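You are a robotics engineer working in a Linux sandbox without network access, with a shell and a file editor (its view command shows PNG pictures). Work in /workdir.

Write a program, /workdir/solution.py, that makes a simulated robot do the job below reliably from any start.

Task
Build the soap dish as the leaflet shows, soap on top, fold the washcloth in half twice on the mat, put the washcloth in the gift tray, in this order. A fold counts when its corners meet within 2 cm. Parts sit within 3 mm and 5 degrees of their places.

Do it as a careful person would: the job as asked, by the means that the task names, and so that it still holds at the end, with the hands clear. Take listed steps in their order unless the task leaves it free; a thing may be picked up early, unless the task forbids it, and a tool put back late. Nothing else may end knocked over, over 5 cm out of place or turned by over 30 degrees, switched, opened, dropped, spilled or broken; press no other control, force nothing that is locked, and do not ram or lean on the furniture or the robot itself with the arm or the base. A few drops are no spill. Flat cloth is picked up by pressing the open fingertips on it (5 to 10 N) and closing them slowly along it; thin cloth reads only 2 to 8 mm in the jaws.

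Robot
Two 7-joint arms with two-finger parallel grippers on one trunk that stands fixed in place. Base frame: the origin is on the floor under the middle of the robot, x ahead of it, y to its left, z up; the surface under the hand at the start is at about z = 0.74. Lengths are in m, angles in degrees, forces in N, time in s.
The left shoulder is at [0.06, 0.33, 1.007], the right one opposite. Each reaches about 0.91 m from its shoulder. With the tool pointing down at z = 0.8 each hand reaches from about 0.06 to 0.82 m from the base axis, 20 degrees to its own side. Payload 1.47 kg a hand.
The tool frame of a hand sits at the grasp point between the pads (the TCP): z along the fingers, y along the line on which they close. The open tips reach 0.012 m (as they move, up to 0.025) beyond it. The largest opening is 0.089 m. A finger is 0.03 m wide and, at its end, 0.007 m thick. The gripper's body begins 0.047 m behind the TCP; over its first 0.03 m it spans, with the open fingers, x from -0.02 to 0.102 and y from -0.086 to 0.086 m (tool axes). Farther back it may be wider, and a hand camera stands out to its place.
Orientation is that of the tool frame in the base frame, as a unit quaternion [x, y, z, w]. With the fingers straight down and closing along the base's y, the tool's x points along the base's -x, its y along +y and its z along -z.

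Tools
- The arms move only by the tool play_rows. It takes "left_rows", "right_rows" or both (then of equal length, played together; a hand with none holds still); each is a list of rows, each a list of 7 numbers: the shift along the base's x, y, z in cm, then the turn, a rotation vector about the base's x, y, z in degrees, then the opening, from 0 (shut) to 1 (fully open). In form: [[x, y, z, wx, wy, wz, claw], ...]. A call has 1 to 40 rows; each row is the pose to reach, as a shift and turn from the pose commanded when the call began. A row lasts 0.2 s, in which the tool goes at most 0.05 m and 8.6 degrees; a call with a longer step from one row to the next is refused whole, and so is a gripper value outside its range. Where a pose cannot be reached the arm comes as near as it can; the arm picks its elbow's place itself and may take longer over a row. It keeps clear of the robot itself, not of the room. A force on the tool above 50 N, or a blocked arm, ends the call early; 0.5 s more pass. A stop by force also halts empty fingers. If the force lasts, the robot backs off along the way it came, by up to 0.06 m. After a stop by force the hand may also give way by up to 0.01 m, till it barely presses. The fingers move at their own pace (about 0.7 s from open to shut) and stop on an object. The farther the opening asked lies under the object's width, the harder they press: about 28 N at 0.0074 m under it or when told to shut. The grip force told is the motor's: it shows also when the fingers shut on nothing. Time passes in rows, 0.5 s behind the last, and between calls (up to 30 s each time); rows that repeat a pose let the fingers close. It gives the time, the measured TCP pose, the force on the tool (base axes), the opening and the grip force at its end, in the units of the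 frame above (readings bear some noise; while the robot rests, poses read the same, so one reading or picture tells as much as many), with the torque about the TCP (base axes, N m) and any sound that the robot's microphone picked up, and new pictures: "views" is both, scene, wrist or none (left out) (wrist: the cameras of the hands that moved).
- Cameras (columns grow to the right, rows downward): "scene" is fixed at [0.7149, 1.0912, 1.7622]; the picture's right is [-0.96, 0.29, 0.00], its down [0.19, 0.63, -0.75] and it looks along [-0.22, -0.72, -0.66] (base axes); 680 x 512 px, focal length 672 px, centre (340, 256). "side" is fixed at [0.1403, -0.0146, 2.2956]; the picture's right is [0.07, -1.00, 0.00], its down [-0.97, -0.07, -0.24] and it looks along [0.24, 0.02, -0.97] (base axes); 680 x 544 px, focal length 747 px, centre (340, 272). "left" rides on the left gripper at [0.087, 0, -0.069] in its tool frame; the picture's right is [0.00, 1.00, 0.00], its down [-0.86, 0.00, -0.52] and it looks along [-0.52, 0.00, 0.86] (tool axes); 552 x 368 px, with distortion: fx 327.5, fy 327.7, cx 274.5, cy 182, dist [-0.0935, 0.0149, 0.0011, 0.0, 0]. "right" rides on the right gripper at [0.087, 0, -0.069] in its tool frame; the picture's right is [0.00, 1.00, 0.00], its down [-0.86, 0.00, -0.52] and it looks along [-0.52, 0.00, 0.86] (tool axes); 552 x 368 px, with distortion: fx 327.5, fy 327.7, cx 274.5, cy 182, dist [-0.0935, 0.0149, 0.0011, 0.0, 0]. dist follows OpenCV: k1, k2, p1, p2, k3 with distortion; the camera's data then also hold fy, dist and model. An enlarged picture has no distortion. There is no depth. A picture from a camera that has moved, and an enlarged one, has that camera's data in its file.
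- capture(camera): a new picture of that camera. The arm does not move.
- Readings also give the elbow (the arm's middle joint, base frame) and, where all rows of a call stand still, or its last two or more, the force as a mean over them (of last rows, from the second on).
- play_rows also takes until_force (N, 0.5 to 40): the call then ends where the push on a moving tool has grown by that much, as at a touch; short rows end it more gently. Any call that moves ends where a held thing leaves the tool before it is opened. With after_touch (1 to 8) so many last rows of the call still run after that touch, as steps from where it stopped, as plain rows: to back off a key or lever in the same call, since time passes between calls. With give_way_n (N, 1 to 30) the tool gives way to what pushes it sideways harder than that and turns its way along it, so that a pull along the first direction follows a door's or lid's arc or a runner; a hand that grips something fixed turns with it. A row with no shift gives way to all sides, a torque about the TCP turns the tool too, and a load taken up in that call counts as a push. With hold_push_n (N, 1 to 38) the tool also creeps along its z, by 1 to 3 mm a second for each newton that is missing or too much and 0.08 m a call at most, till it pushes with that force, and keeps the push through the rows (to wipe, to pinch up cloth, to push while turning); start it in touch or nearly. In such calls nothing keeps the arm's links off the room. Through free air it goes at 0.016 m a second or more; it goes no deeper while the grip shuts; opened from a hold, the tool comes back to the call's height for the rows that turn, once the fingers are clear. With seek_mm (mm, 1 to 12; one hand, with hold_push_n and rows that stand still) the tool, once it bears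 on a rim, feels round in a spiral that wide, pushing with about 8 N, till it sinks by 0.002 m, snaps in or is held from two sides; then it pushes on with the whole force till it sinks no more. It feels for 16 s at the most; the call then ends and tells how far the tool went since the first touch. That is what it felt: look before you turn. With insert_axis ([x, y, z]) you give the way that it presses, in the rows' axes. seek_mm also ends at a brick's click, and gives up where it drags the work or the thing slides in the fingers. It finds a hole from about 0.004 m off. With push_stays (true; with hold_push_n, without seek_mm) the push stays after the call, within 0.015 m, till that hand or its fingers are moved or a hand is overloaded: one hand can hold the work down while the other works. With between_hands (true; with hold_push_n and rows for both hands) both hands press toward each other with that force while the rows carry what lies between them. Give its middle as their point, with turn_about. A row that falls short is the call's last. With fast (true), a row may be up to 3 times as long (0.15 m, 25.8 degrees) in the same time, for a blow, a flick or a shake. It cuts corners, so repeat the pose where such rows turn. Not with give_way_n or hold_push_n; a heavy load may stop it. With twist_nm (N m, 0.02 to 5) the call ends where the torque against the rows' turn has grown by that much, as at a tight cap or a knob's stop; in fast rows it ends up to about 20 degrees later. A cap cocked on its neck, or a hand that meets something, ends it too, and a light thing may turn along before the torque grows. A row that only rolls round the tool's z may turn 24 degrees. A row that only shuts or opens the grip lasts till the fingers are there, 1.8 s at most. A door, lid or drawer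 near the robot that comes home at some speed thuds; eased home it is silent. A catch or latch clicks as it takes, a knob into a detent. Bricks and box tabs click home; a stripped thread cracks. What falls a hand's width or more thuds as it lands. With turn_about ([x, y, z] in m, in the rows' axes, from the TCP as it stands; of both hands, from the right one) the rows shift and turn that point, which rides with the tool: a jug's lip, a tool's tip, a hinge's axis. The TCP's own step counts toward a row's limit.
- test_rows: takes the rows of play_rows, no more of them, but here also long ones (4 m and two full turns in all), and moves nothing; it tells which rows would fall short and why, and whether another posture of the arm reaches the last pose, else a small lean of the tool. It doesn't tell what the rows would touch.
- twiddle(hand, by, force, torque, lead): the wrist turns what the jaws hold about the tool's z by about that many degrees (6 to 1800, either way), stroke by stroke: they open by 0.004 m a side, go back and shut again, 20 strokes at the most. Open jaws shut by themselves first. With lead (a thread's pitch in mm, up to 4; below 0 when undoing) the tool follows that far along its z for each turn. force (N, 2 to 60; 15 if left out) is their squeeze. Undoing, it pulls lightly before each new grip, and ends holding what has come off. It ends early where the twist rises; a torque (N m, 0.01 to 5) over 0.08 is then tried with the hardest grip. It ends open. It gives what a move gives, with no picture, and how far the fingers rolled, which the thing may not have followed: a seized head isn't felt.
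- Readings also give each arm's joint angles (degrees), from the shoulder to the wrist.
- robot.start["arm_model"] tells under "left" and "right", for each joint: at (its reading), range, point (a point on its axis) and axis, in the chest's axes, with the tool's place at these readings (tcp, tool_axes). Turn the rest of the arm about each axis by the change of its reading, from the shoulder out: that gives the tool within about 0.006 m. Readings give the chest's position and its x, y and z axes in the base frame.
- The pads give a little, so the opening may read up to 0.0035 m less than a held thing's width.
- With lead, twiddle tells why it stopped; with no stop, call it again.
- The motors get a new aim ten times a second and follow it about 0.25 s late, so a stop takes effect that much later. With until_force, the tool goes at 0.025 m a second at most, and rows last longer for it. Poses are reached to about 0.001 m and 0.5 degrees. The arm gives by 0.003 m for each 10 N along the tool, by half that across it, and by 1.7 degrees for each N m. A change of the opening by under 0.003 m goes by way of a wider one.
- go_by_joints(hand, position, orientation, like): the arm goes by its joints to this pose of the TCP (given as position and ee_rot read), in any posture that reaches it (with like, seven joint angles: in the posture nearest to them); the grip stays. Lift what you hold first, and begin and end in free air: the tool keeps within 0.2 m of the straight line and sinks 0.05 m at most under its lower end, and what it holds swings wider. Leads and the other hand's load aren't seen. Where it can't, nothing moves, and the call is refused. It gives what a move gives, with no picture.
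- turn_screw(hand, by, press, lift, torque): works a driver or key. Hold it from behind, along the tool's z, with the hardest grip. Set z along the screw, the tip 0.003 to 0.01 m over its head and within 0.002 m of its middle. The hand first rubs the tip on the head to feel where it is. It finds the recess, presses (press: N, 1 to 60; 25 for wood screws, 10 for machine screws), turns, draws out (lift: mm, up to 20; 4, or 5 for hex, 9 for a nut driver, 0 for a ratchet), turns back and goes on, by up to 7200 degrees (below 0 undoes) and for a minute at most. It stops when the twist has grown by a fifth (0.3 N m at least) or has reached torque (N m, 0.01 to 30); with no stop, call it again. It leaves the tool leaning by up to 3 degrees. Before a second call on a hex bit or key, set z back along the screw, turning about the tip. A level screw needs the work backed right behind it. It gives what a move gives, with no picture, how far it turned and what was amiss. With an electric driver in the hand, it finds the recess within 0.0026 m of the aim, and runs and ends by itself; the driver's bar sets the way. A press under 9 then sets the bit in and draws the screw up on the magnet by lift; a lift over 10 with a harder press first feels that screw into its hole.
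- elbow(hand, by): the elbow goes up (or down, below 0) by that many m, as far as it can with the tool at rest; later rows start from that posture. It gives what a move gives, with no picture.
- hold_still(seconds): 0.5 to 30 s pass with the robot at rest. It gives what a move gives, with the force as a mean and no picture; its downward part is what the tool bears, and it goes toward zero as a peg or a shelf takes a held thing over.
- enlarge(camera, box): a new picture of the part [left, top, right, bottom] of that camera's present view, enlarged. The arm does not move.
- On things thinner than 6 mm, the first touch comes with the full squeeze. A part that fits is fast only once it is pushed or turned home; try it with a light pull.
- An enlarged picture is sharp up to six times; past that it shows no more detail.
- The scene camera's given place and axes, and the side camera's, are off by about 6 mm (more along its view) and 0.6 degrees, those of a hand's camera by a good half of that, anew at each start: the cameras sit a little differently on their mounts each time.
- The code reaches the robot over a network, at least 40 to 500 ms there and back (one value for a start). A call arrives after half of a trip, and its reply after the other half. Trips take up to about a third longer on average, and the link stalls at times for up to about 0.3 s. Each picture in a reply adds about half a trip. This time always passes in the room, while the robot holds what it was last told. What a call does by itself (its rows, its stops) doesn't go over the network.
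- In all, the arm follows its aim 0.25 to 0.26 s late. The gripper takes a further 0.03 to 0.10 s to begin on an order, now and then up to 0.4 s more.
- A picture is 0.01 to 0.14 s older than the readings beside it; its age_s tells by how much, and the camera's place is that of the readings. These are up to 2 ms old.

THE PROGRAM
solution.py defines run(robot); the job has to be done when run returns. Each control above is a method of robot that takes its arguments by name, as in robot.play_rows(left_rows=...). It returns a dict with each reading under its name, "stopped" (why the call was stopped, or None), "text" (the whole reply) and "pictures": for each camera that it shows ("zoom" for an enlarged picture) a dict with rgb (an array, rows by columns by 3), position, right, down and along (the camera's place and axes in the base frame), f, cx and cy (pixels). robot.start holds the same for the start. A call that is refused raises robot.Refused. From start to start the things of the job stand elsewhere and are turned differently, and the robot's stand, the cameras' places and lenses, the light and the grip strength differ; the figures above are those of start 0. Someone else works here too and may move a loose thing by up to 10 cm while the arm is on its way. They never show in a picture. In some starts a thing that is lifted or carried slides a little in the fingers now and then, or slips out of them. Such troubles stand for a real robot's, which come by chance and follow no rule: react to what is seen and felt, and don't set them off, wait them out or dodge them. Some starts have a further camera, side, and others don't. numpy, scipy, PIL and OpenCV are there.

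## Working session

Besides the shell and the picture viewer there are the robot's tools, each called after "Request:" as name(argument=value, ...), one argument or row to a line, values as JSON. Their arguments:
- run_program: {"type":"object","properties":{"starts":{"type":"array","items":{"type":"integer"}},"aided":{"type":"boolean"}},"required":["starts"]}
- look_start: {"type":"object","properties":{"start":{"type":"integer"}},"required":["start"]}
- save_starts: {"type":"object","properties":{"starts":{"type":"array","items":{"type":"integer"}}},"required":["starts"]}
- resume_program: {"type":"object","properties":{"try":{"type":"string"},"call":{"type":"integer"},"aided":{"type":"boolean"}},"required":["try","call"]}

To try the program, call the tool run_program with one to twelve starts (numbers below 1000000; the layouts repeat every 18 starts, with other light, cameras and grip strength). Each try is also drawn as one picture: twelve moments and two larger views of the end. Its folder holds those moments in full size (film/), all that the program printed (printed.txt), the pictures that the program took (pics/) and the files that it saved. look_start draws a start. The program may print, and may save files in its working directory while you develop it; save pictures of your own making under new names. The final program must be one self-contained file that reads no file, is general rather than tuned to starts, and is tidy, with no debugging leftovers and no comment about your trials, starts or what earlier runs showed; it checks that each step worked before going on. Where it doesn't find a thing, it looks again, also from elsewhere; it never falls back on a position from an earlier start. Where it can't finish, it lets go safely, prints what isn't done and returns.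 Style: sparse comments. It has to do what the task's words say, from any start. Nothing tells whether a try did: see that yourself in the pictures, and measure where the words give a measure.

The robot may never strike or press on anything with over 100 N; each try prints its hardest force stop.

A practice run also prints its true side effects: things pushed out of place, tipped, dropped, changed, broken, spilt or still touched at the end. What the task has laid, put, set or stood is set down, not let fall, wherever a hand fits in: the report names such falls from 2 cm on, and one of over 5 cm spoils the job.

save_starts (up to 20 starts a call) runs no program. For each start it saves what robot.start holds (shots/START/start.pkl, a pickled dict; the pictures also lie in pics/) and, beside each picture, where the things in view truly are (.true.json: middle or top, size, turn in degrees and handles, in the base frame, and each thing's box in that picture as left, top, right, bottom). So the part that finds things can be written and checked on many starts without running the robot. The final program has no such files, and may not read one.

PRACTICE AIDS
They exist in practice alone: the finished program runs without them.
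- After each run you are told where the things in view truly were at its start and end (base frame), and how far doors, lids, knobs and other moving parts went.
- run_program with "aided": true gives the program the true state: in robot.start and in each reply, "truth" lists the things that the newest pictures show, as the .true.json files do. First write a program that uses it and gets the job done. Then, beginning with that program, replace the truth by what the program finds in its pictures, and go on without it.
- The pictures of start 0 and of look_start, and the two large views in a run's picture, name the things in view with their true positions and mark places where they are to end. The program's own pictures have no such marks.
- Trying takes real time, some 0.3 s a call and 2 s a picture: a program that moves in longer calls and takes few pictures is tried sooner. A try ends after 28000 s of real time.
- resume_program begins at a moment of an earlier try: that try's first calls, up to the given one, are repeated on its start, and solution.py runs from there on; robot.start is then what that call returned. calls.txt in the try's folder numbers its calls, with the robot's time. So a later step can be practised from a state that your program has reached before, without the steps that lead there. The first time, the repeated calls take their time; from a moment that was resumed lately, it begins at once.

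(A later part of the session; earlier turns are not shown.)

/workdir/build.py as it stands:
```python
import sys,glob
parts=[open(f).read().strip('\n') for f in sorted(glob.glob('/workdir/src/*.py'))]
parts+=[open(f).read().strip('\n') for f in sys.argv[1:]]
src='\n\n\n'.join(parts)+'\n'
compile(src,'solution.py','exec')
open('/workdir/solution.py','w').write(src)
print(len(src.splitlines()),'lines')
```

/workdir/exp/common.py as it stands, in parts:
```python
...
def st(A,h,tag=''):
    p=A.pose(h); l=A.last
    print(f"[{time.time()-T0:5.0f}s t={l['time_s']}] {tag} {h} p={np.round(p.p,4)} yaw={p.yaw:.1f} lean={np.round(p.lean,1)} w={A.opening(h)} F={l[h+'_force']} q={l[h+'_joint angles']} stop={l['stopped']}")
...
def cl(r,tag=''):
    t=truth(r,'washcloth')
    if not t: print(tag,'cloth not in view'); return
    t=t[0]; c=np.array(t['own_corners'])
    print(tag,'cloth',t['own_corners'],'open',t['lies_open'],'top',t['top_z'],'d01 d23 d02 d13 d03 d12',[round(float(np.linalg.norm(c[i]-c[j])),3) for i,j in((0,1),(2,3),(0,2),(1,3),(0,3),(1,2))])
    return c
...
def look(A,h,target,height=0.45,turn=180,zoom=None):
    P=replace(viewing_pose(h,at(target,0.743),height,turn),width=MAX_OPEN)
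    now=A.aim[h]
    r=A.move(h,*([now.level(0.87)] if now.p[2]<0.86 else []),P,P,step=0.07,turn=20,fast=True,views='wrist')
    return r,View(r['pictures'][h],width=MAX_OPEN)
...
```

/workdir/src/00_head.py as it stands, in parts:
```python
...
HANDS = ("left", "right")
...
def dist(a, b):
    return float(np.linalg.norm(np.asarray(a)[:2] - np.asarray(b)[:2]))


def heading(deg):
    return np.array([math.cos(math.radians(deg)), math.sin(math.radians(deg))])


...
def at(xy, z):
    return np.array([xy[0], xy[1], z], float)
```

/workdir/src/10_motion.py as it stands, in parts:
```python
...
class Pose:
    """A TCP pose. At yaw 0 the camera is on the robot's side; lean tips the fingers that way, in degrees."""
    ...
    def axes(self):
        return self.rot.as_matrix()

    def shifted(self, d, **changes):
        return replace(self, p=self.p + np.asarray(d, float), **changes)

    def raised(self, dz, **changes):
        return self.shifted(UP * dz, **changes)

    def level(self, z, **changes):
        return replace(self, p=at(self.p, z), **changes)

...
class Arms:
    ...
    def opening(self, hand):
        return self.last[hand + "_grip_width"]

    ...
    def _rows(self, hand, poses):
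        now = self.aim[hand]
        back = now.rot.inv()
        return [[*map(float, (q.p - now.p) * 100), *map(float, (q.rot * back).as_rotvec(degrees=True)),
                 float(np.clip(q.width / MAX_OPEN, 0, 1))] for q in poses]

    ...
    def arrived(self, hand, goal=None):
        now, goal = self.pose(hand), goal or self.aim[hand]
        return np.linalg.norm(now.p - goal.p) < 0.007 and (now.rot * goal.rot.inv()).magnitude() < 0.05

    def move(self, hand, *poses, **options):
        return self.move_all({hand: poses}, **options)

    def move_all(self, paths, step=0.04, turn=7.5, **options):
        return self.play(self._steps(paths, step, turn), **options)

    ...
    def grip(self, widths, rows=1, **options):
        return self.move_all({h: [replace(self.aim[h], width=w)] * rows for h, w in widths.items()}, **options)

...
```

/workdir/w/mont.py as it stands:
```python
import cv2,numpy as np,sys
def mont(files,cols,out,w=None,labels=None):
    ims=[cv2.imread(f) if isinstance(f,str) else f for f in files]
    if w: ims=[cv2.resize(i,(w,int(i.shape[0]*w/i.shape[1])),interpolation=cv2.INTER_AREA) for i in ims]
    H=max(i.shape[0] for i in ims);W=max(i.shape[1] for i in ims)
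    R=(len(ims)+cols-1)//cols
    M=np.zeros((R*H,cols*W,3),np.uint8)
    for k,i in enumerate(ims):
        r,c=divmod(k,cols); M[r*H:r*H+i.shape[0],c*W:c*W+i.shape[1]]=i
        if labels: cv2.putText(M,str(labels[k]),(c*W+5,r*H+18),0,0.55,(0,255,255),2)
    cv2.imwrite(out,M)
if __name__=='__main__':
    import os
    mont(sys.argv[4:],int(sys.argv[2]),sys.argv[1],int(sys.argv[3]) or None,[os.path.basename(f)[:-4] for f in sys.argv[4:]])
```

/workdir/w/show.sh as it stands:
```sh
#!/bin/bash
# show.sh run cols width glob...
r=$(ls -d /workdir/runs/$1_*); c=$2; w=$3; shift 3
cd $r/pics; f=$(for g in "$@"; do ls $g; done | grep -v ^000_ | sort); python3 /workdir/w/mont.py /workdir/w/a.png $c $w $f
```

Request:
resume_program(
  try="runs/005_start0",
  call=119,
  aided=true,
)

```text
start 0: the program ran to its end; ended at 267 s after 20 calls; force stops 0; side effects: none; picture: runs/007_start0/film.png
truly, at the start (base frame, m): slat middle [0.403, 0.363, 0.748], turned 105.0 degrees; slat middle [0.499, 0.493, 0.748], turned -110.0 degrees; slat middle [0.47, 0.079, 0.75], turned -99.0 degrees; slat middle [0.611, -0.007, 0.75], turned 156.0 degrees; slat middle [0.536, -0.074, 0.75], turned 140.0 degrees; slat middle [0.431, 0.251, 0.748], turned -61.0 degrees; orange soap middle [0.611, -0.426, 0.757], turned 67.0 degrees; washcloth middle [0.668, 0.293, 0.759], its own corners [[0.671, 0.287, 0.743], [0.7, 0.17, 0.743], [0.569, 0.339, 0.743], [0.737, 0.418, 0.744]], 34% lying open; mat top [0.562, -0.04, 0.742], turned 90.0 degrees; gift tray inside top [0.611, -0.426, 0.744], turned -105.0 degrees; soap dish middle [0.452, -0.382, 0.752], turned 75.0 degrees; gift tray middle [0.549, -0.409, 0.752], turned 75.0 degrees
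truly, at the end (base frame, m): slat middle [0.463, -0.344, 0.761], turned -105.0 degrees; slat middle [0.469, -0.319, 0.761], turned 75.0 degrees; slat middle [0.449, -0.394, 0.761], turned -106.0 degrees; slat middle [0.442, -0.42, 0.761], turned 75.0 degrees; slat middle [0.437, -0.445, 0.765], turned 74.0 degrees; slat middle [0.456, -0.369, 0.761], turned -105.0 degrees; orange soap middle [0.452, -0.382, 0.783], turned 75.0 degrees; washcloth middle [0.522, -0.052, 0.754], its own corners [[0.468, 0.031, 0.762], [0.455, 0.028, 0.745], [0.437, -0.006, 0.745], [0.464, 0.017, 0.762]], 29% lying open; mat top [0.562, -0.04, 0.742], turned 90.0 degrees; gift tray inside top [0.611, -0.426, 0.744], turned -105.0 degrees; soap dish middle [0.452, -0.382, 0.752], turned 75.0 degrees; gift tray middle [0.549, -0.409, 0.752], turned 75.0 degrees; leaflet middle [0.878, 0.007, 0.873], turned -92.0 degrees
stopped in row 3 (right hand): the force on the tool changed by as much as was asked; the commanded pose now lies on the row's line, as far along as the tool got
[   34s t=229.1] pinched left p=[0.5543 0.076  0.7706] yaw=-89.5 lean=[ 0.5 -0.3] w=0.0046 F=[2.1, -0.6, 6.2] q=[30.0, 31.5, -3.0, 108.6, 2.7, 39.3, 115.9] stop=None
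[   34s t=229.1] pinched right p=[ 0.5425 -0.1629  0.7713] yaw=90.2 lean=[0.6 0.1] w=0.004 F=[3.7, -0.8, 7.7] q=[46.8, 28.0, -28.2, 119.1, 21.4, 37.2, 94.2] stop=None
hang cloth [[0.386, 0.108, 0.757], [0.393, -0.177, 0.751], [0.387, -0.182, 0.751], [0.379, 0.112, 0.753]] open 0.15 top 0.901 d01 d23 d02 d13 d03 d12 [0.285, 0.294, 0.29, 0.289, 0.009, 0.008]
laid cloth [[0.466, 0.113, 0.751], [0.464, -0.179, 0.749], [0.461, -0.182, 0.755], [0.464, 0.113, 0.757]] open 0.48 top 0.76 d01 d23 d02 d13 d03 d12 [0.292, 0.295, 0.295, 0.292, 0.006, 0.007]
rel cloth [[0.466, 0.113, 0.751], [0.464, -0.179, 0.75], [0.459, -0.182, 0.756], [0.463, 0.114, 0.757]] open 0.49 top 0.758 d01 d23 d02 d13 d03 d12 [0.292, 0.296, 0.295, 0.293, 0.007, 0.008]
 cloth [[0.466, 0.113, 0.751], [0.464, -0.179, 0.75], [0.459, -0.182, 0.756], [0.463, 0.114, 0.757]] open 0.49 top 0.758 d01 d23 d02 d13 d03 d12 [0.292, 0.296, 0.295, 0.293, 0.007, 0.008]
[  113s t=250.8] touch left p=[ 0.5257 -0.0347  0.7726] yaw=179.4 lean=[0.6 0.1] w=0.0476 F=[-1.6, 0.2, 2.3] q=[30.4, 37.6, 9.0, 98.2, -8.5, 44.5, 43.1] stop=stopped in row 3 (left hand): the force on the tool changed by as much as was asked; the commanded pose now lies on the row's line, as far along as the tool got
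[  128s t=253.8] pinched left p=[ 0.5267 -0.0358  0.7744] yaw=179.5 lean=[0.9 0.2] w=0.0109 F=[0.3, -2.2, 6.6] q=[30.6, 37.4, 8.9, 98.1, -8.7, 44.5, 43.3] stop=None
hang cloth [[0.469, 0.117, 0.748], [0.47, 0.059, 0.745], [0.451, 0.045, 0.767], [0.465, 0.117, 0.763]] open 0.1 top 0.91 d01 d23 d02 d13 d03 d12 [0.058, 0.073, 0.077, 0.061, 0.016, 0.032]
laid cloth [[0.468, 0.032, 0.762], [0.455, 0.029, 0.745], [0.437, -0.005, 0.745], [0.465, 0.018, 0.763]] open 0.27 top 0.781 d01 d23 d02 d13 d03 d12 [0.022, 0.04, 0.051, 0.023, 0.014, 0.038]
rel cloth [[0.468, 0.031, 0.762], [0.455, 0.028, 0.745], [0.437, -0.006, 0.745], [0.464, 0.017, 0.762]] open 0.29 top 0.777 d01 d23 d02 d13 d03 d12 [0.022, 0.039, 0.051, 0.022, 0.015, 0.038]
 cloth [[0.468, 0.031, 0.762], [0.455, 0.028, 0.745], [0.437, -0.006, 0.745], [0.464, 0.017, 0.762]] open 0.29 top 0.777 d01 d23 d02 d13 d03 d12 [0.022, 0.039, 0.051, 0.022, 0.015, 0.038]
```

```bash
cd /workdir; grep -E "cloth|pinched|Error" runs/007_start0/printed.txt | cut -c1-170; w/show.sh 007 4 480 '*_left.png' '*_right.png' '*_scene.png'
```

```text
 cloth [[0.688, 0.077, 0.745], [0.662, -0.185, 0.745], [0.409, -0.177, 0.763], [0.409, 0.104, 0.746]] open 0.89 top 0.77 d01 d23 d02 d13 d03 d12 [0.263, 0.282, 0.378, 0.3
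[   34s t=229.1] pinched left p=[0.5543 0.076  0.7706] yaw=-89.5 lean=[ 0.5 -0.3] w=0.0046 F=[2.1, -0.6, 6.2] q=[30.0, 31.5, -3.0, 108.6, 2.7, 39.3, 115.9] stop=None
[   34s t=229.1] pinched right p=[ 0.5425 -0.1629  0.7713] yaw=90.2 lean=[0.6 0.1] w=0.004 F=[3.7, -0.8, 7.7] q=[46.8, 28.0, -28.2, 119.1, 21.4, 37.2, 94.2] stop=None
hang cloth [[0.386, 0.108, 0.757], [0.393, -0.177, 0.751], [0.387, -0.182, 0.751], [0.379, 0.112, 0.753]] open 0.15 top 0.901 d01 d23 d02 d13 d03 d12 [0.285, 0.294, 0.29,
laid cloth [[0.466, 0.113, 0.751], [0.464, -0.179, 0.749], [0.461, -0.182, 0.755], [0.464, 0.113, 0.757]] open 0.48 top 0.76 d01 d23 d02 d13 d03 d12 [0.292, 0.295, 0.295,
rel cloth [[0.466, 0.113, 0.751], [0.464, -0.179, 0.75], [0.459, -0.182, 0.756], [0.463, 0.114, 0.757]] open 0.49 top 0.758 d01 d23 d02 d13 d03 d12 [0.292, 0.296, 0.295, 
 cloth [[0.466, 0.113, 0.751], [0.464, -0.179, 0.75], [0.459, -0.182, 0.756], [0.463, 0.114, 0.757]] open 0.49 top 0.758 d01 d23 d02 d13 d03 d12 [0.292, 0.296, 0.295, 0.2
[  128s t=253.8] pinched left p=[ 0.5267 -0.0358  0.7744] yaw=179.5 lean=[0.9 0.2] w=0.0109 F=[0.3, -2.2, 6.6] q=[30.6, 37.4, 8.9, 98.1, -8.7, 44.5, 43.3] stop=None
hang cloth [[0.469, 0.117, 0.748], [0.47, 0.059, 0.745], [0.451, 0.045, 0.767], [0.465, 0.117, 0.763]] open 0.1 top 0.91 d01 d23 d02 d13 d03 d12 [0.058, 0.073, 0.077, 0.0
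laid cloth [[0.468, 0.032, 0.762], [0.455, 0.029, 0.745], [0.437, -0.005, 0.745], [0.465, 0.018, 0.763]] open 0.27 top 0.781 d01 d23 d02 d13 d03 d12 [0.022, 0.04, 0.051, 
rel cloth [[0.468, 0.031, 0.762], [0.455, 0.028, 0.745], [0.437, -0.006, 0.745], [0.464, 0.017, 0.762]] open 0.29 top 0.777 d01 d23 d02 d13 d03 d12 [0.022, 0.039, 0.051, 
 cloth [[0.468, 0.031, 0.762], [0.455, 0.028, 0.745], [0.437, -0.006, 0.745], [0.464, 0.017, 0.762]] open 0.29 top 0.777 d01 d23 d02 d13 d03 d12 [0.022, 0.039, 0.051, 0.0
```

View /workdir/w/a.png

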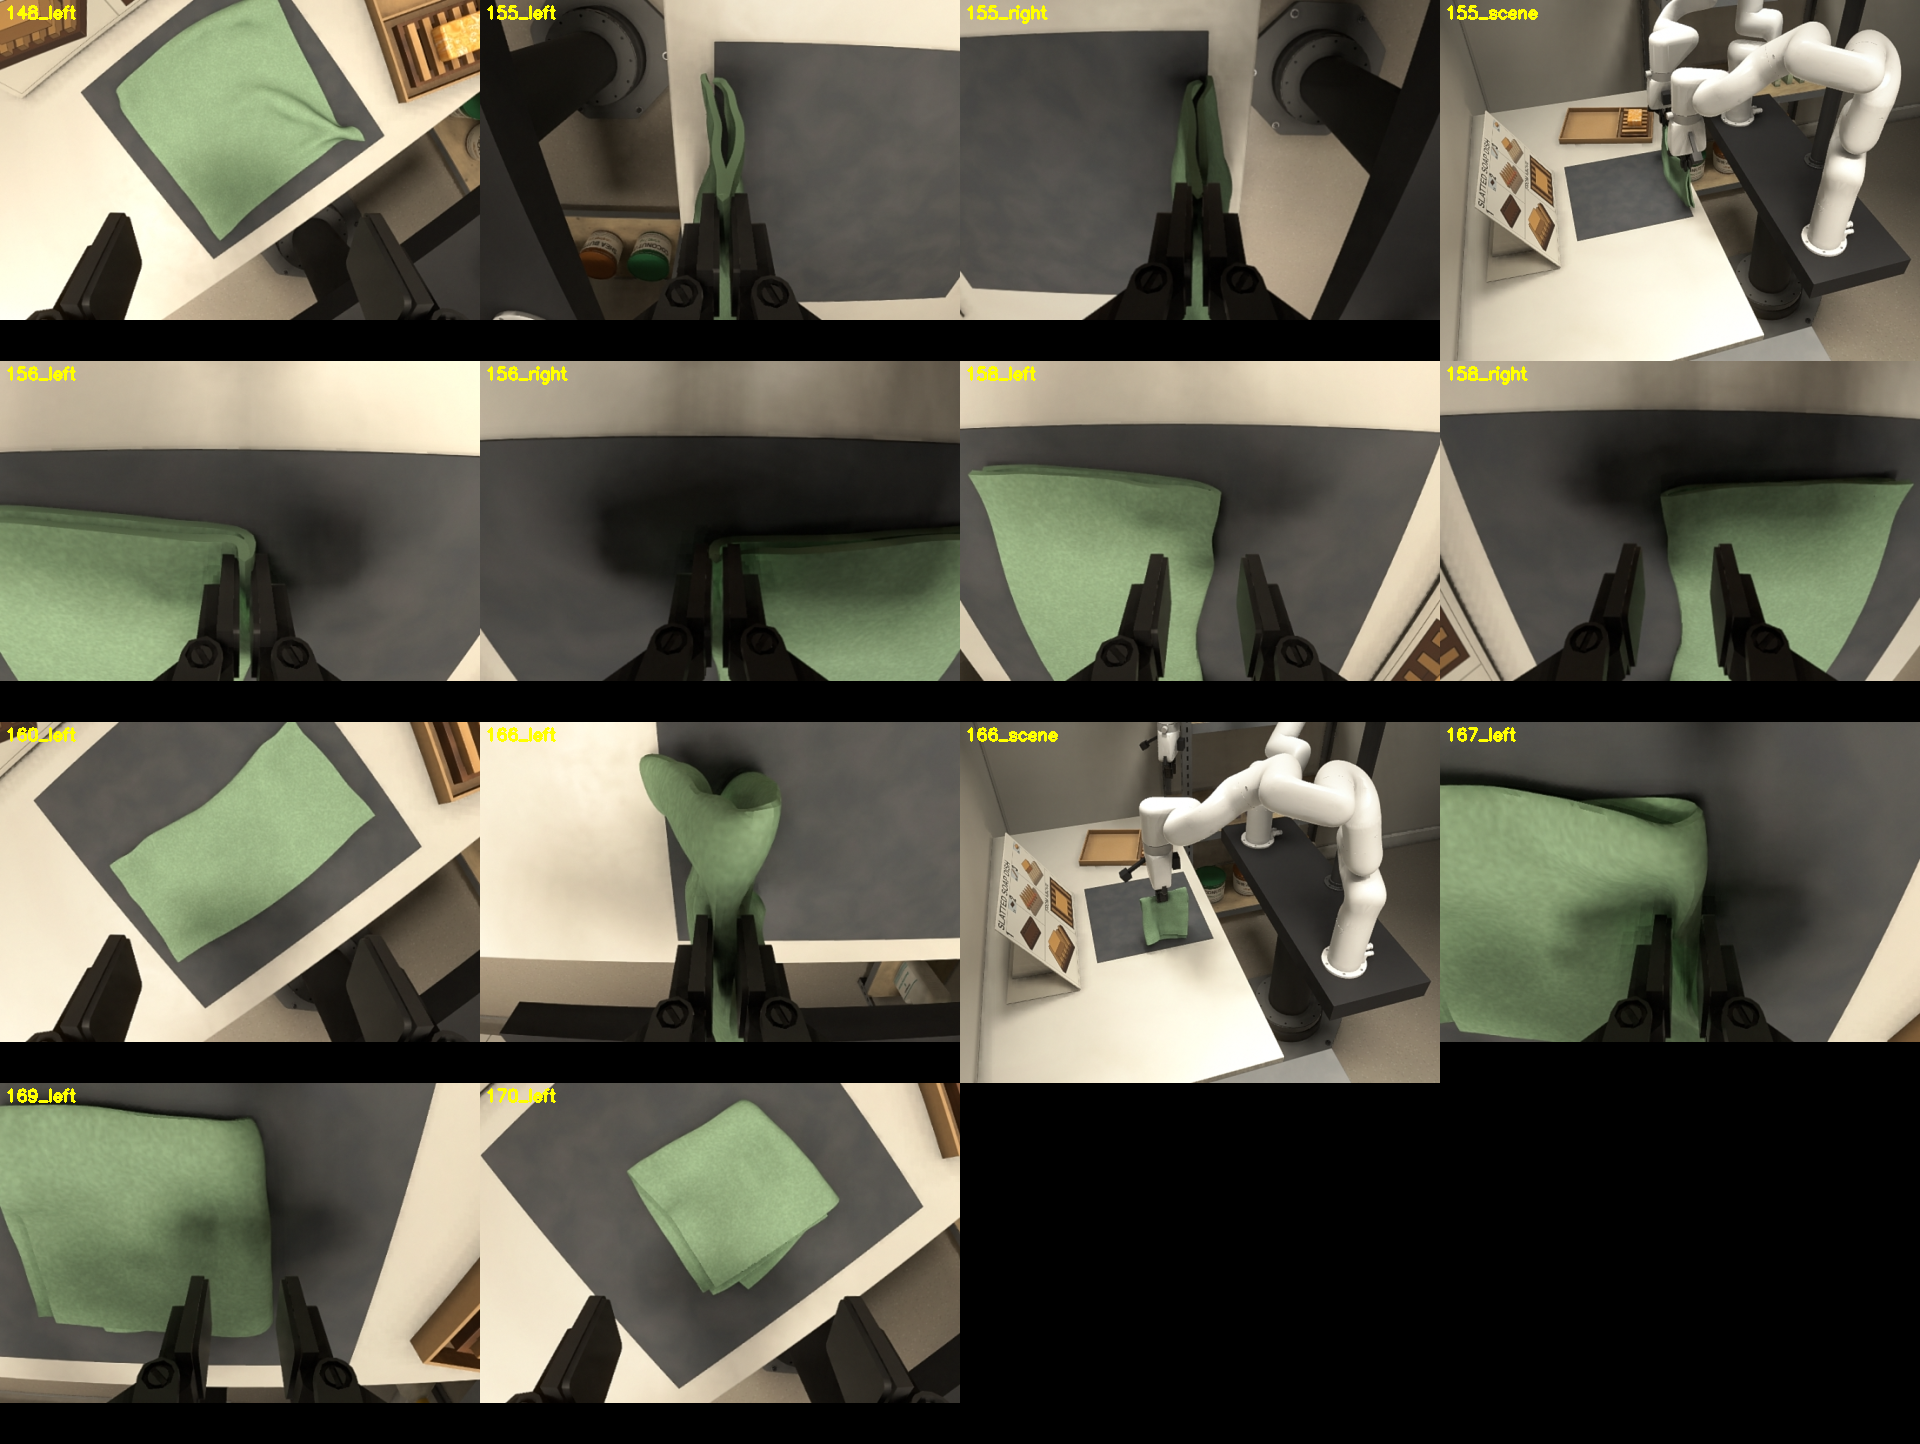

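```bash
cd /workdir; sed -n '129,133p' runs/007_start0/calls.txt
cat >> exp/common.py <<'E'
_log=open('log.txt','a')
def print(*a):
    _log.write(' '.join(map(str,a))+'\n'); _log.flush()
def spread(c):
    return f"xy {max(dist(a,b) for a in c for b in c)*1000:.0f} 3d {max(np.linalg.norm(a-b) for a in c for b in c)*1000:.0f} rel {np.round((c-c.mean(0))*1000).astype(int).tolist()}"
E
cat > exp/e6.py <<'E'
def run(robot):
    A=Arms(robot); s=robot.start
    c=cl(s)
    p=np.array([0.515,-0.178+0.008]); W=0.04
    P=Pose(at(p,0.79),180,(0,10),W)
    A.move('left',P.level(0.85),P.level(0.85),step=0.07,turn=20,fast=True); A.move('left',P,step=0.025)
    A.move('left',P.raised(-0.03),step=0.004,until_force=5,views='wrist'); st(A,'left')
    a=A.aim['left']
    r=A.move('left',*[a.shifted([0,0.012*(i+1)/4,0],width=W*(1-(i+1)/4)) for i in range(4)],hold_push_n=7,views='wrist'); st(A,'left','pinched'); cl(r)
    a=A.aim['left']; tgt=np.array([a.p[0],0.113-0.012])
    path=[]
    for t in np.linspace(0,1,11)[1:]:
        u=(1-math.cos(math.pi*t))/2
        path.append(Pose(at(a.p[:2]*(1-u)+tgt*u,0.768+0.10*math.sin(math.pi*t)+0.022*t),180,(0,10-35*t)))
    r=A.move('left',*path[:5],views='wrist'); cl(r,'mid')
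    r=A.move('left',*path[5:],views='wrist'); print('end',spread(cl(r)))
    r=A.grip({'left':0.03},views='wrist'); print('open',spread(cl(r)))
    r=A.move('left',A.aim['left'].shifted([0,0.03,0.0]),A.aim['left'].shifted([0,0.03,0.05]),step=0.015,views='wrist');print('wiped',spread(cl(r)))
    r,v=look(A,'left',[.53,.04],0.25)
E
python3 build.py exp/common.py exp/e6.py
```

```text
129 243.2 s play_rows
130 245.8 s play_rows
131 247.8 s play_rows
132 249.8 s play_rows
133 250.8 s play_rows
408 lines
```

Request:
resume_program(
  try="runs/007_start0",
  call=131,
  aided=true,
)

```text
start 0: the program ran to its end; ended at 262 s after 9 calls; force stops 0; side effects: none; picture: runs/008_start0/film.png
truly, at the start (base frame, m): slat middle [0.403, 0.363, 0.748], turned 105.0 degrees; slat middle [0.499, 0.493, 0.748], turned -110.0 degrees; slat middle [0.47, 0.079, 0.75], turned -99.0 degrees; slat middle [0.611, -0.007, 0.75], turned 156.0 degrees; slat middle [0.536, -0.074, 0.75], turned 140.0 degrees; slat middle [0.431, 0.251, 0.748], turned -61.0 degrees; orange soap middle [0.611, -0.426, 0.757], turned 67.0 degrees; washcloth middle [0.668, 0.293, 0.759], its own corners [[0.671, 0.287, 0.743], [0.7, 0.17, 0.743], [0.569, 0.339, 0.743], [0.737, 0.418, 0.744]], 34% lying open; mat top [0.562, -0.04, 0.742], turned 90.0 degrees; gift tray inside top [0.611, -0.426, 0.744], turned -105.0 degrees; soap dish middle [0.452, -0.382, 0.752], turned 75.0 degrees; gift tray middle [0.549, -0.409, 0.752], turned 75.0 degrees
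truly, at the end (base frame, m): slat middle [0.463, -0.344, 0.761], turned -105.0 degrees; slat middle [0.469, -0.319, 0.761], turned 75.0 degrees; slat middle [0.449, -0.394, 0.761], turned -106.0 degrees; slat middle [0.442, -0.42, 0.761], turned 75.0 degrees; slat middle [0.437, -0.445, 0.765], turned 74.0 degrees; slat middle [0.456, -0.369, 0.761], turned -105.0 degrees; orange soap middle [0.452, -0.382, 0.783], turned 75.0 degrees; washcloth middle [0.52, 0.031, 0.756], its own corners [[0.466, 0.114, 0.747], [0.455, 0.055, 0.762], [0.467, 0.135, 0.76], [0.46, 0.113, 0.753]], 29% lying open; mat top [0.562, -0.04, 0.742], turned 90.0 degrees; gift tray inside top [0.611, -0.426, 0.744], turned -105.0 degrees; soap dish middle [0.452, -0.382, 0.752], turned 75.0 degrees; gift tray middle [0.549, -0.409, 0.752], turned 75.0 degrees; leaflet middle [0.878, 0.007, 0.873], turned -92.0 degrees
```

```bash
cd /workdir; grep -E "xy|pinched|Error|^mid" runs/008_start0/log.txt | cut -c1-170; w/show.sh 008 4 480 '*_left.png'
```

```text
[   94s t=254.2] pinched left p=[ 0.5151 -0.163   0.7728] yaw=-179.7 lean=[0.2 9.3] w=0.0127 F=[1.3, -4.1, 5.6] q=[45.9, 61.3, 7.0, 54.1, -13.0, 72.2, 54.7] stop=None
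mid cloth [[0.466, 0.113, 0.751], [0.464, -0.035, 0.853], [0.465, -0.043, 0.871], [0.46, 0.112, 0.756]] open 0.32 top 0.871 d01 d23 d02 d13 d03 d12 [0.18, 0.193, 0.197, 0
end xy 60 3d 62 rel [[6, 22, -15], [-6, -37, -1], [1, -4, 23], [-1, 20, -9]]
open xy 72 3d 75 rel [[5, 12, -13], [-6, -48, 0], [2, 24, 18], [-1, 10, -7]]
wiped xy 81 3d 81 rel [[4, 10, -9], [-7, -49, 6], [5, 31, 4], [-2, 9, -3]]
```

View /workdir/w/a.png

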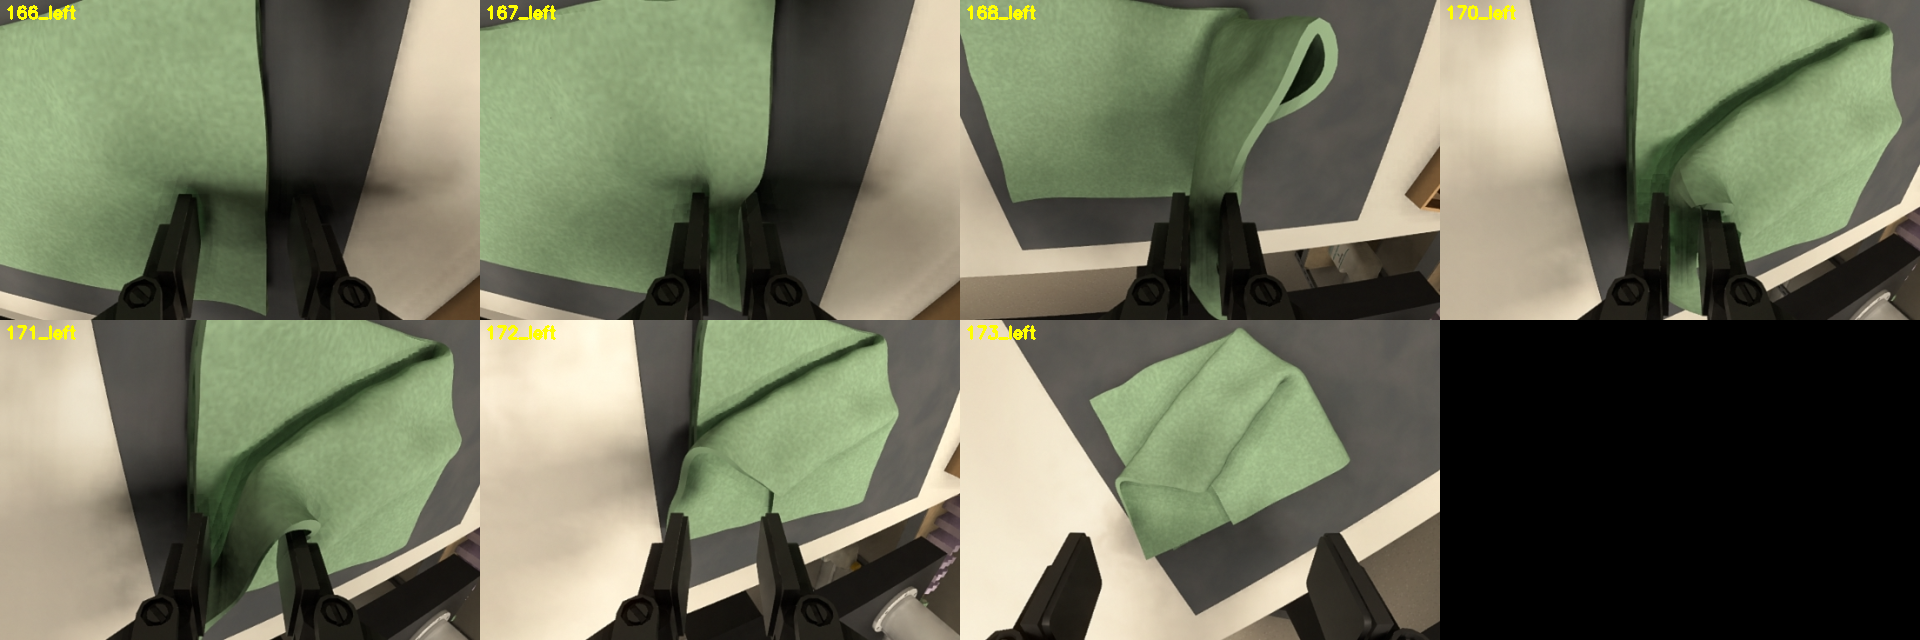

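```bash
cd /workdir
cat >> exp/common.py <<'E'
def variant():
    L=open('/workdir/w/queue.txt').read().strip().split('\n'); open('/workdir/w/queue.txt','w').write('\n'.join(L[1:]))
    res('==',L[0]); return eval(L[0])
def res(*a):
    import os
    open('/workdir/w/results.txt','a').write(os.path.basename(os.getcwd())[:3]+' '+' '.join(map(str,a))+'\n')
E
cat > exp/e7.py <<'E'
def run(robot):
    V=variant()
    A=Arms(robot); s=robot.start
    c=cl(s); h='left'
    W=V.get('w',0.04); d=np.array([0,-1.]); asym=V.get('asym',0)
    p=np.array([0.46+V.get('x',0.065),c[:,1].mean()+V.get('dy',0)])
    P=Pose(at(p,0.785),180,(0,0),W)
    A.move(h,P.level(0.85),P.level(0.85),step=0.07,turn=20,fast=True); A.move(h,P,step=0.025)
    A.move(h,P.raised(-0.03),step=0.004,until_force=min(5,V.get('f',7)))
    a=A.aim[h]; n=V.get('n',4)
    r=A.move(h,*[a.shifted(at(d*asym*(W-0.011)/2*min(1,(i+1)/n*W/(W-0.011)),0),width=W*(1-(i+1)/n)) for i in range(n)],hold_push_n=V.get('f',7),views='wrist')
    res('pinched',A.opening(h),spread(cl(r)))
    drop=0.15;run=0.08;extra=0.01;zend=0.778; e=np.array([p[0],-0.12]); lean=V.get('lean',0)
    z0=0.742+0.022+drop
    prof=[(-(drop-0.03)-run-extra,z0+0.012),(-(drop-0.03)-extra,z0-0.03),(-extra,zend+0.005),(0,zend)]
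    w=[Pose(at(e+d*s,z),180,tuple(-d*lean*(k>=2))) for k,(s,z) in enumerate(prof)]
    r=A.move(h,A.aim[h].level(z0+0.012),w[0],w[0],w[0],step=0.02,views='wrist'); res('hang',spread(cl(r)))
    r=A.move(h,*w[1:],step=0.015,views='wrist'); res('laid',spread(cl(r)))
    A.grip({h:0.035})
    r,v=look(A,'left',[.53,-.04],0.25); res('end',spread(cl(r)))
E
cat > w/queue.txt <<'E'
dict(w=0.03)
dict(w=0.04,x=0.105)
dict(w=0.04,x=0.03)
dict(w=0.04,f=10,n=8,lean=25)
E
python3 build.py exp/common.py exp/e7.py
```

```text
415 lines
```

Request:
resume_program(
  try="runs/007_start0",
  call=131,
  aided=true,
)

```text
start 0: the program ran to its end; ended at 271 s after 8 calls; force stops 0; side effects: none; picture: runs/009_start0/film.png
truly, at the start (base frame, m): slat middle [0.403, 0.363, 0.748], turned 105.0 degrees; slat middle [0.499, 0.493, 0.748], turned -110.0 degrees; slat middle [0.47, 0.079, 0.75], turned -99.0 degrees; slat middle [0.611, -0.007, 0.75], turned 156.0 degrees; slat middle [0.536, -0.074, 0.75], turned 140.0 degrees; slat middle [0.431, 0.251, 0.748], turned -61.0 degrees; orange soap middle [0.611, -0.426, 0.757], turned 67.0 degrees; washcloth middle [0.668, 0.293, 0.759], its own corners [[0.671, 0.287, 0.743], [0.7, 0.17, 0.743], [0.569, 0.339, 0.743], [0.737, 0.418, 0.744]], 34% lying open; mat top [0.562, -0.04, 0.742], turned 90.0 degrees; gift tray inside top [0.611, -0.426, 0.744], turned -105.0 degrees; soap dish middle [0.452, -0.382, 0.752], turned 75.0 degrees; gift tray middle [0.549, -0.409, 0.752], turned 75.0 degrees
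truly, at the end (base frame, m): slat middle [0.463, -0.344, 0.761], turned -105.0 degrees; slat middle [0.469, -0.319, 0.761], turned 75.0 degrees; slat middle [0.449, -0.394, 0.761], turned -106.0 degrees; slat middle [0.442, -0.42, 0.761], turned 75.0 degrees; slat middle [0.437, -0.445, 0.765], turned 74.0 degrees; slat middle [0.456, -0.369, 0.761], turned -105.0 degrees; orange soap middle [0.452, -0.382, 0.783], turned 75.0 degrees; washcloth middle [0.523, -0.027, 0.756], its own corners [[0.513, 0.087, 0.757], [0.539, -0.05, 0.744], [0.449, 0.016, 0.745], [0.441, 0.01, 0.775]], 31% lying open; mat top [0.562, -0.04, 0.742], turned 90.0 degrees; gift tray inside top [0.611, -0.426, 0.744], turned -105.0 degrees; soap dish middle [0.452, -0.382, 0.752], turned 75.0 degrees; gift tray middle [0.549, -0.409, 0.752], turned 75.0 degrees; leaflet middle [0.878, 0.007, 0.873], turned -92.0 degrees
```

Request:
resume_program(
  try="runs/007_start0",
  call=131,
  aided=true,
)

```text
start 0: the program ran to its end; ended at 271 s after 8 calls; force stops 0; side effects: none; picture: runs/010_start0/film.png
truly, at the start (base frame, m): slat middle [0.403, 0.363, 0.748], turned 105.0 degrees; slat middle [0.499, 0.493, 0.748], turned -110.0 degrees; slat middle [0.47, 0.079, 0.75], turned -99.0 degrees; slat middle [0.611, -0.007, 0.75], turned 156.0 degrees; slat middle [0.536, -0.074, 0.75], turned 140.0 degrees; slat middle [0.431, 0.251, 0.748], turned -61.0 degrees; orange soap middle [0.611, -0.426, 0.757], turned 67.0 degrees; washcloth middle [0.668, 0.293, 0.759], its own corners [[0.671, 0.287, 0.743], [0.7, 0.17, 0.743], [0.569, 0.339, 0.743], [0.737, 0.418, 0.744]], 34% lying open; mat top [0.562, -0.04, 0.742], turned 90.0 degrees; gift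 tray inside top [0.611, -0.426, 0.744], turned -105.0 degrees; soap dish middle [0.452, -0.382, 0.752], turned 75.0 degrees; gift tray middle [0.549, -0.409, 0.752], turned 75.0 degrees
truly, at the end (base frame, m): slat middle [0.463, -0.344, 0.761], turned -105.0 degrees; slat middle [0.469, -0.319, 0.761], turned 75.0 degrees; slat middle [0.449, -0.394, 0.761], turned -106.0 degrees; slat middle [0.442, -0.42, 0.761], turned 75.0 degrees; slat middle [0.437, -0.445, 0.765], turned 74.0 degrees; slat middle [0.456, -0.369, 0.761], turned -105.0 degrees; orange soap middle [0.452, -0.382, 0.783], turned 75.0 degrees; washcloth middle [0.545, -0.029, 0.762], its own corners [[0.521, 0.062, 0.745], [0.509, 0.012, 0.745], [0.505, 0.024, 0.749], [0.482, 0.034, 0.775]], 26% lying open; mat top [0.562, -0.04, 0.742], turned 90.0 degrees; gift tray inside top [0.611, -0.426, 0.744], turned -105.0 degrees; soap dish middle [0.452, -0.382, 0.752], turned 75.0 degrees; gift tray middle [0.549, -0.409, 0.752], turned 75.0 degrees; leaflet middle [0.878, 0.007, 0.873], turned -92.0 degrees
```

Request:
resume_program(
  try="runs/007_start0",
  call=131,
  aided=true,
)

```text
start 0: the program ran to its end; ended at 266 s after 8 calls; force stops 0; side effects: none; picture: runs/011_start0/film.png
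truly, at the start (base frame, m): slat middle [0.403, 0.363, 0.748], turned 105.0 degrees; slat middle [0.499, 0.493, 0.748], turned -110.0 degrees; slat middle [0.47, 0.079, 0.75], turned -99.0 degrees; slat middle [0.611, -0.007, 0.75], turned 156.0 degrees; slat middle [0.536, -0.074, 0.75], turned 140.0 degrees; slat middle [0.431, 0.251, 0.748], turned -61.0 degrees; orange soap middle [0.611, -0.426, 0.757], turned 67.0 degrees; washcloth middle [0.668, 0.293, 0.759], its own corners [[0.671, 0.287, 0.743], [0.7, 0.17, 0.743], [0.569, 0.339, 0.743], [0.737, 0.418, 0.744]], 34% lying open; mat top [0.562, -0.04, 0.742], turned 90.0 degrees; gift tray inside top [0.611, -0.426, 0.744], turned -105.0 degrees; soap dish middle [0.452, -0.382, 0.752], turned 75.0 degrees; gift tray middle [0.549, -0.409, 0.752], turned 75.0 degrees
truly, at the end (base frame, m): slat middle [0.463, -0.344, 0.761], turned -105.0 degrees; slat middle [0.469, -0.319, 0.761], turned 75.0 degrees; slat middle [0.449, -0.394, 0.761], turned -106.0 degrees; slat middle [0.442, -0.42, 0.761], turned 75.0 degrees; slat middle [0.437, -0.445, 0.765], turned 74.0 degrees; slat middle [0.456, -0.369, 0.761], turned -105.0 degrees; orange soap middle [0.452, -0.382, 0.783], turned 75.0 degrees; washcloth middle [0.497, -0.023, 0.76], its own corners [[0.48, 0.11, 0.755], [0.433, -0.1, 0.745], [0.438, 0.009, 0.772], [0.446, 0.019, 0.785]], 31% lying open; mat top [0.562, -0.04, 0.742], turned 90.0 degrees; gift tray inside top [0.611, -0.426, 0.744], turned -105.0 degrees; soap dish middle [0.452, -0.382, 0.752], turned 75.0 degrees; gift tray middle [0.549, -0.409, 0.752], turned 75.0 degrees; leaflet middle [0.878, 0.007, 0.873], turned -92.0 degrees
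```

Request:
resume_program(
  try="runs/007_start0",
  call=131,
  aided=true,
)

```text
start 0: the program ran to its end; ended at 271 s after 8 calls; force stops 0; side effects: washcloth is still touched; picture: runs/012_start0/film.png
truly, at the start (base frame, m): slat middle [0.403, 0.363, 0.748], turned 105.0 degrees; slat middle [0.499, 0.493, 0.748], turned -110.0 degrees; slat middle [0.47, 0.079, 0.75], turned -99.0 degrees; slat middle [0.611, -0.007, 0.75], turned 156.0 degrees; slat middle [0.536, -0.074, 0.75], turned 140.0 degrees; slat middle [0.431, 0.251, 0.748], turned -61.0 degrees; orange soap middle [0.611, -0.426, 0.757], turned 67.0 degrees; washcloth middle [0.668, 0.293, 0.759], its own corners [[0.671, 0.287, 0.743], [0.7, 0.17, 0.743], [0.569, 0.339, 0.743], [0.737, 0.418, 0.744]], 34% lying open; mat top [0.562, -0.04, 0.742], turned 90.0 degrees; gift tray inside top [0.611, -0.426, 0.744], turned -105.0 degrees; soap dish middle [0.452, -0.382, 0.752], turned 75.0 degrees; gift tray middle [0.549, -0.409, 0.752], turned 75.0 degrees
truly, at the end (base frame, m): slat middle [0.463, -0.344, 0.761], turned -105.0 degrees; slat middle [0.469, -0.319, 0.761], turned 75.0 degrees; slat middle [0.449, -0.394, 0.761], turned -106.0 degrees; slat middle [0.442, -0.42, 0.761], turned 75.0 degrees; slat middle [0.437, -0.445, 0.765], turned 74.0 degrees; slat middle [0.456, -0.369, 0.761], turned -105.0 degrees; orange soap middle [0.452, -0.382, 0.783], turned 75.0 degrees; washcloth middle [0.521, -0.025, 0.756], its own corners [[0.513, 0.086, 0.757], [0.532, -0.048, 0.744], [0.447, 0.016, 0.745], [0.441, 0.017, 0.777]], 30% lying open; mat top [0.562, -0.04, 0.742], turned 90.0 degrees; gift tray inside top [0.611, -0.426,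 0.744], turned -105.0 degrees; soap dish middle [0.452, -0.382, 0.752], turned 75.0 degrees; gift tray middle [0.549, -0.409, 0.752], turned 75.0 degrees; leaflet middle [0.878, 0.007, 0.873], turned -92.0 degrees
```

```bash
cd /workdir; cat w/results.txt; python3 w/mont.py w/a.png 4 400 $(for r in 009 010 011 012; do ls runs/${r}_*/pics/*_left.png | tail -4; done)
```

```text
009 == dict(w=0.03)
009 pinched 0.0069 xy 292 3d 292 rel [[4, 147, -2], [2, -146, -4], [-4, -142, 3], [-2, 142, 2]]
009 hang xy 170 3d 170 rel [[23, 39, -1], [49, -96, -7], [-39, 4, 9], [-33, 53, -1]]
009 laid xy 139 3d 140 rel [[27, 71, 1], [53, -66, -12], [-37, 1, -11], [-43, -7, 21]]
009 end xy 139 3d 140 rel [[27, 71, 2], [53, -66, -11], [-37, 0, -10], [-45, -6, 20]]
010 == dict(w=0.04,x=0.105)
010 pinched 0.008 xy 295 3d 295 rel [[3, 146, -3], [1, -146, -4], [-3, -148, 2], [-1, 147, 4]]
010 hang xy 79 3d 79 rel [[6, -4, -5], [2, -41, 3], [-10, 6, 5], [2, 38, -5]]
010 laid xy 61 3d 72 rel [[20, 35, -12], [8, -17, -11], [-2, -12, -4], [-25, -6, 26]]
010 end xy 51 3d 57 rel [[17, 29, -8], [5, -21, -8], [1, -9, -4], [-22, 1, 22]]
011 == dict(w=0.04,x=0.03)
011 pinched 0.0044 xy 290 3d 290 rel [[8, 144, 1], [5, -146, -4], [-8, -134, 3], [-5, 134, -1]]
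011 hang xy 212 3d 212 rel [[23, 56, -1], [-12, -153, -12], [-12, 40, 9], [2, 57, 6]]
011 laid xy 214 3d 214 rel [[28, 105, -10], [-16, -104, -22], [-9, -3, 9], [-1, 2, 24]]
011 end xy 215 3d 215 rel [[31, 100, -9], [-16, -110, -19], [-11, 0, 8], [-3, 10, 21]]
012 == dict(w=0.04,f=10,n=8,lean=25)
012 pinched 0.0064 xy 291 3d 291 rel [[4, 147, 0], [1, -144, -4], [-5, -142, 3], [-1, 140, 1]]
012 hang xy 174 3d 174 rel [[25, 37, 0], [45, -97, -6], [-39, 1, 10], [-31, 60, -3]]
012 laid xy 135 3d 136 rel [[30, 68, 1], [49, -66, -12], [-36, -2, -11], [-42, -1, 21]]
012 end xy 135 3d 136 rel [[30, 68, 1], [49, -66, -12], [-36, -2, -11], [-42, -1, 21]]
```

View /workdir/w/a.png

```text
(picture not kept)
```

```bash
cd /workdir
cat > exp/e8.py <<'E'
def run(robot):
    A=Arms(robot); s=robot.start
    def scan(tag,mk):
        a=mk(0.26)
        A.move_all({h:[p.level(0.9)] for h,p in a.items()},step=0.07,turn=20,fast=True)
        ok=all(A.arrived(h,a[h].level(0.9)) for h in HANDS)
        S=np.arange(0.26,0.03,-0.01)
        rows={h+'_rows':A._rows(h,[replace(mk(x)[h],width=0.03) for x in S]) for h in HANDS}
        t=robot.test_rows(**rows)['text']
        import re
        m=re.search(r'rows? (\d+)',t)
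        res(tag,ok,'first short spacing',round(S[int(m.group(1))-1],2) if m else None,t[:150])
    def tip(xy,yaw,lean):
        P=Pose(at(xy,0.80),yaw,tuple(lean)); P.p=P.p-0.025*P.axes[:,2]; return P
    c=np.array([0.55,-0.04])
    for skew in (0,30):
      u=heading(90-skew)
      for name,yl,yr in(('close-across cam out',270,90),('close-along cam far',180,180),('diag',225,135)):
        for lean in (0,12,24):
            if skew and lean==0: continue
            scan(f'skew {skew} {name} lean {lean}',lambda sp:{'left':tip(c+u*sp/2,yl-skew,-u*lean),'right':tip(c-u*sp/2,yr-skew,u*lean)})
    u=heading(0)
    for yl,yr,ll,lr in((180,90,0,25),(270,90,0,30),(180,90,0,35),(270,90,10,30)):
        scan(f'inline {yl} {yr} {ll} {lr}',lambda sp:{'left':tip(c+u*sp/2,yl,-u*ll),'right':tip(c-u*sp/2,yr,u*lr)})
E
: > w/results.txt; python3 build.py exp/common.py exp/e8.py
```

```text
419 lines
```

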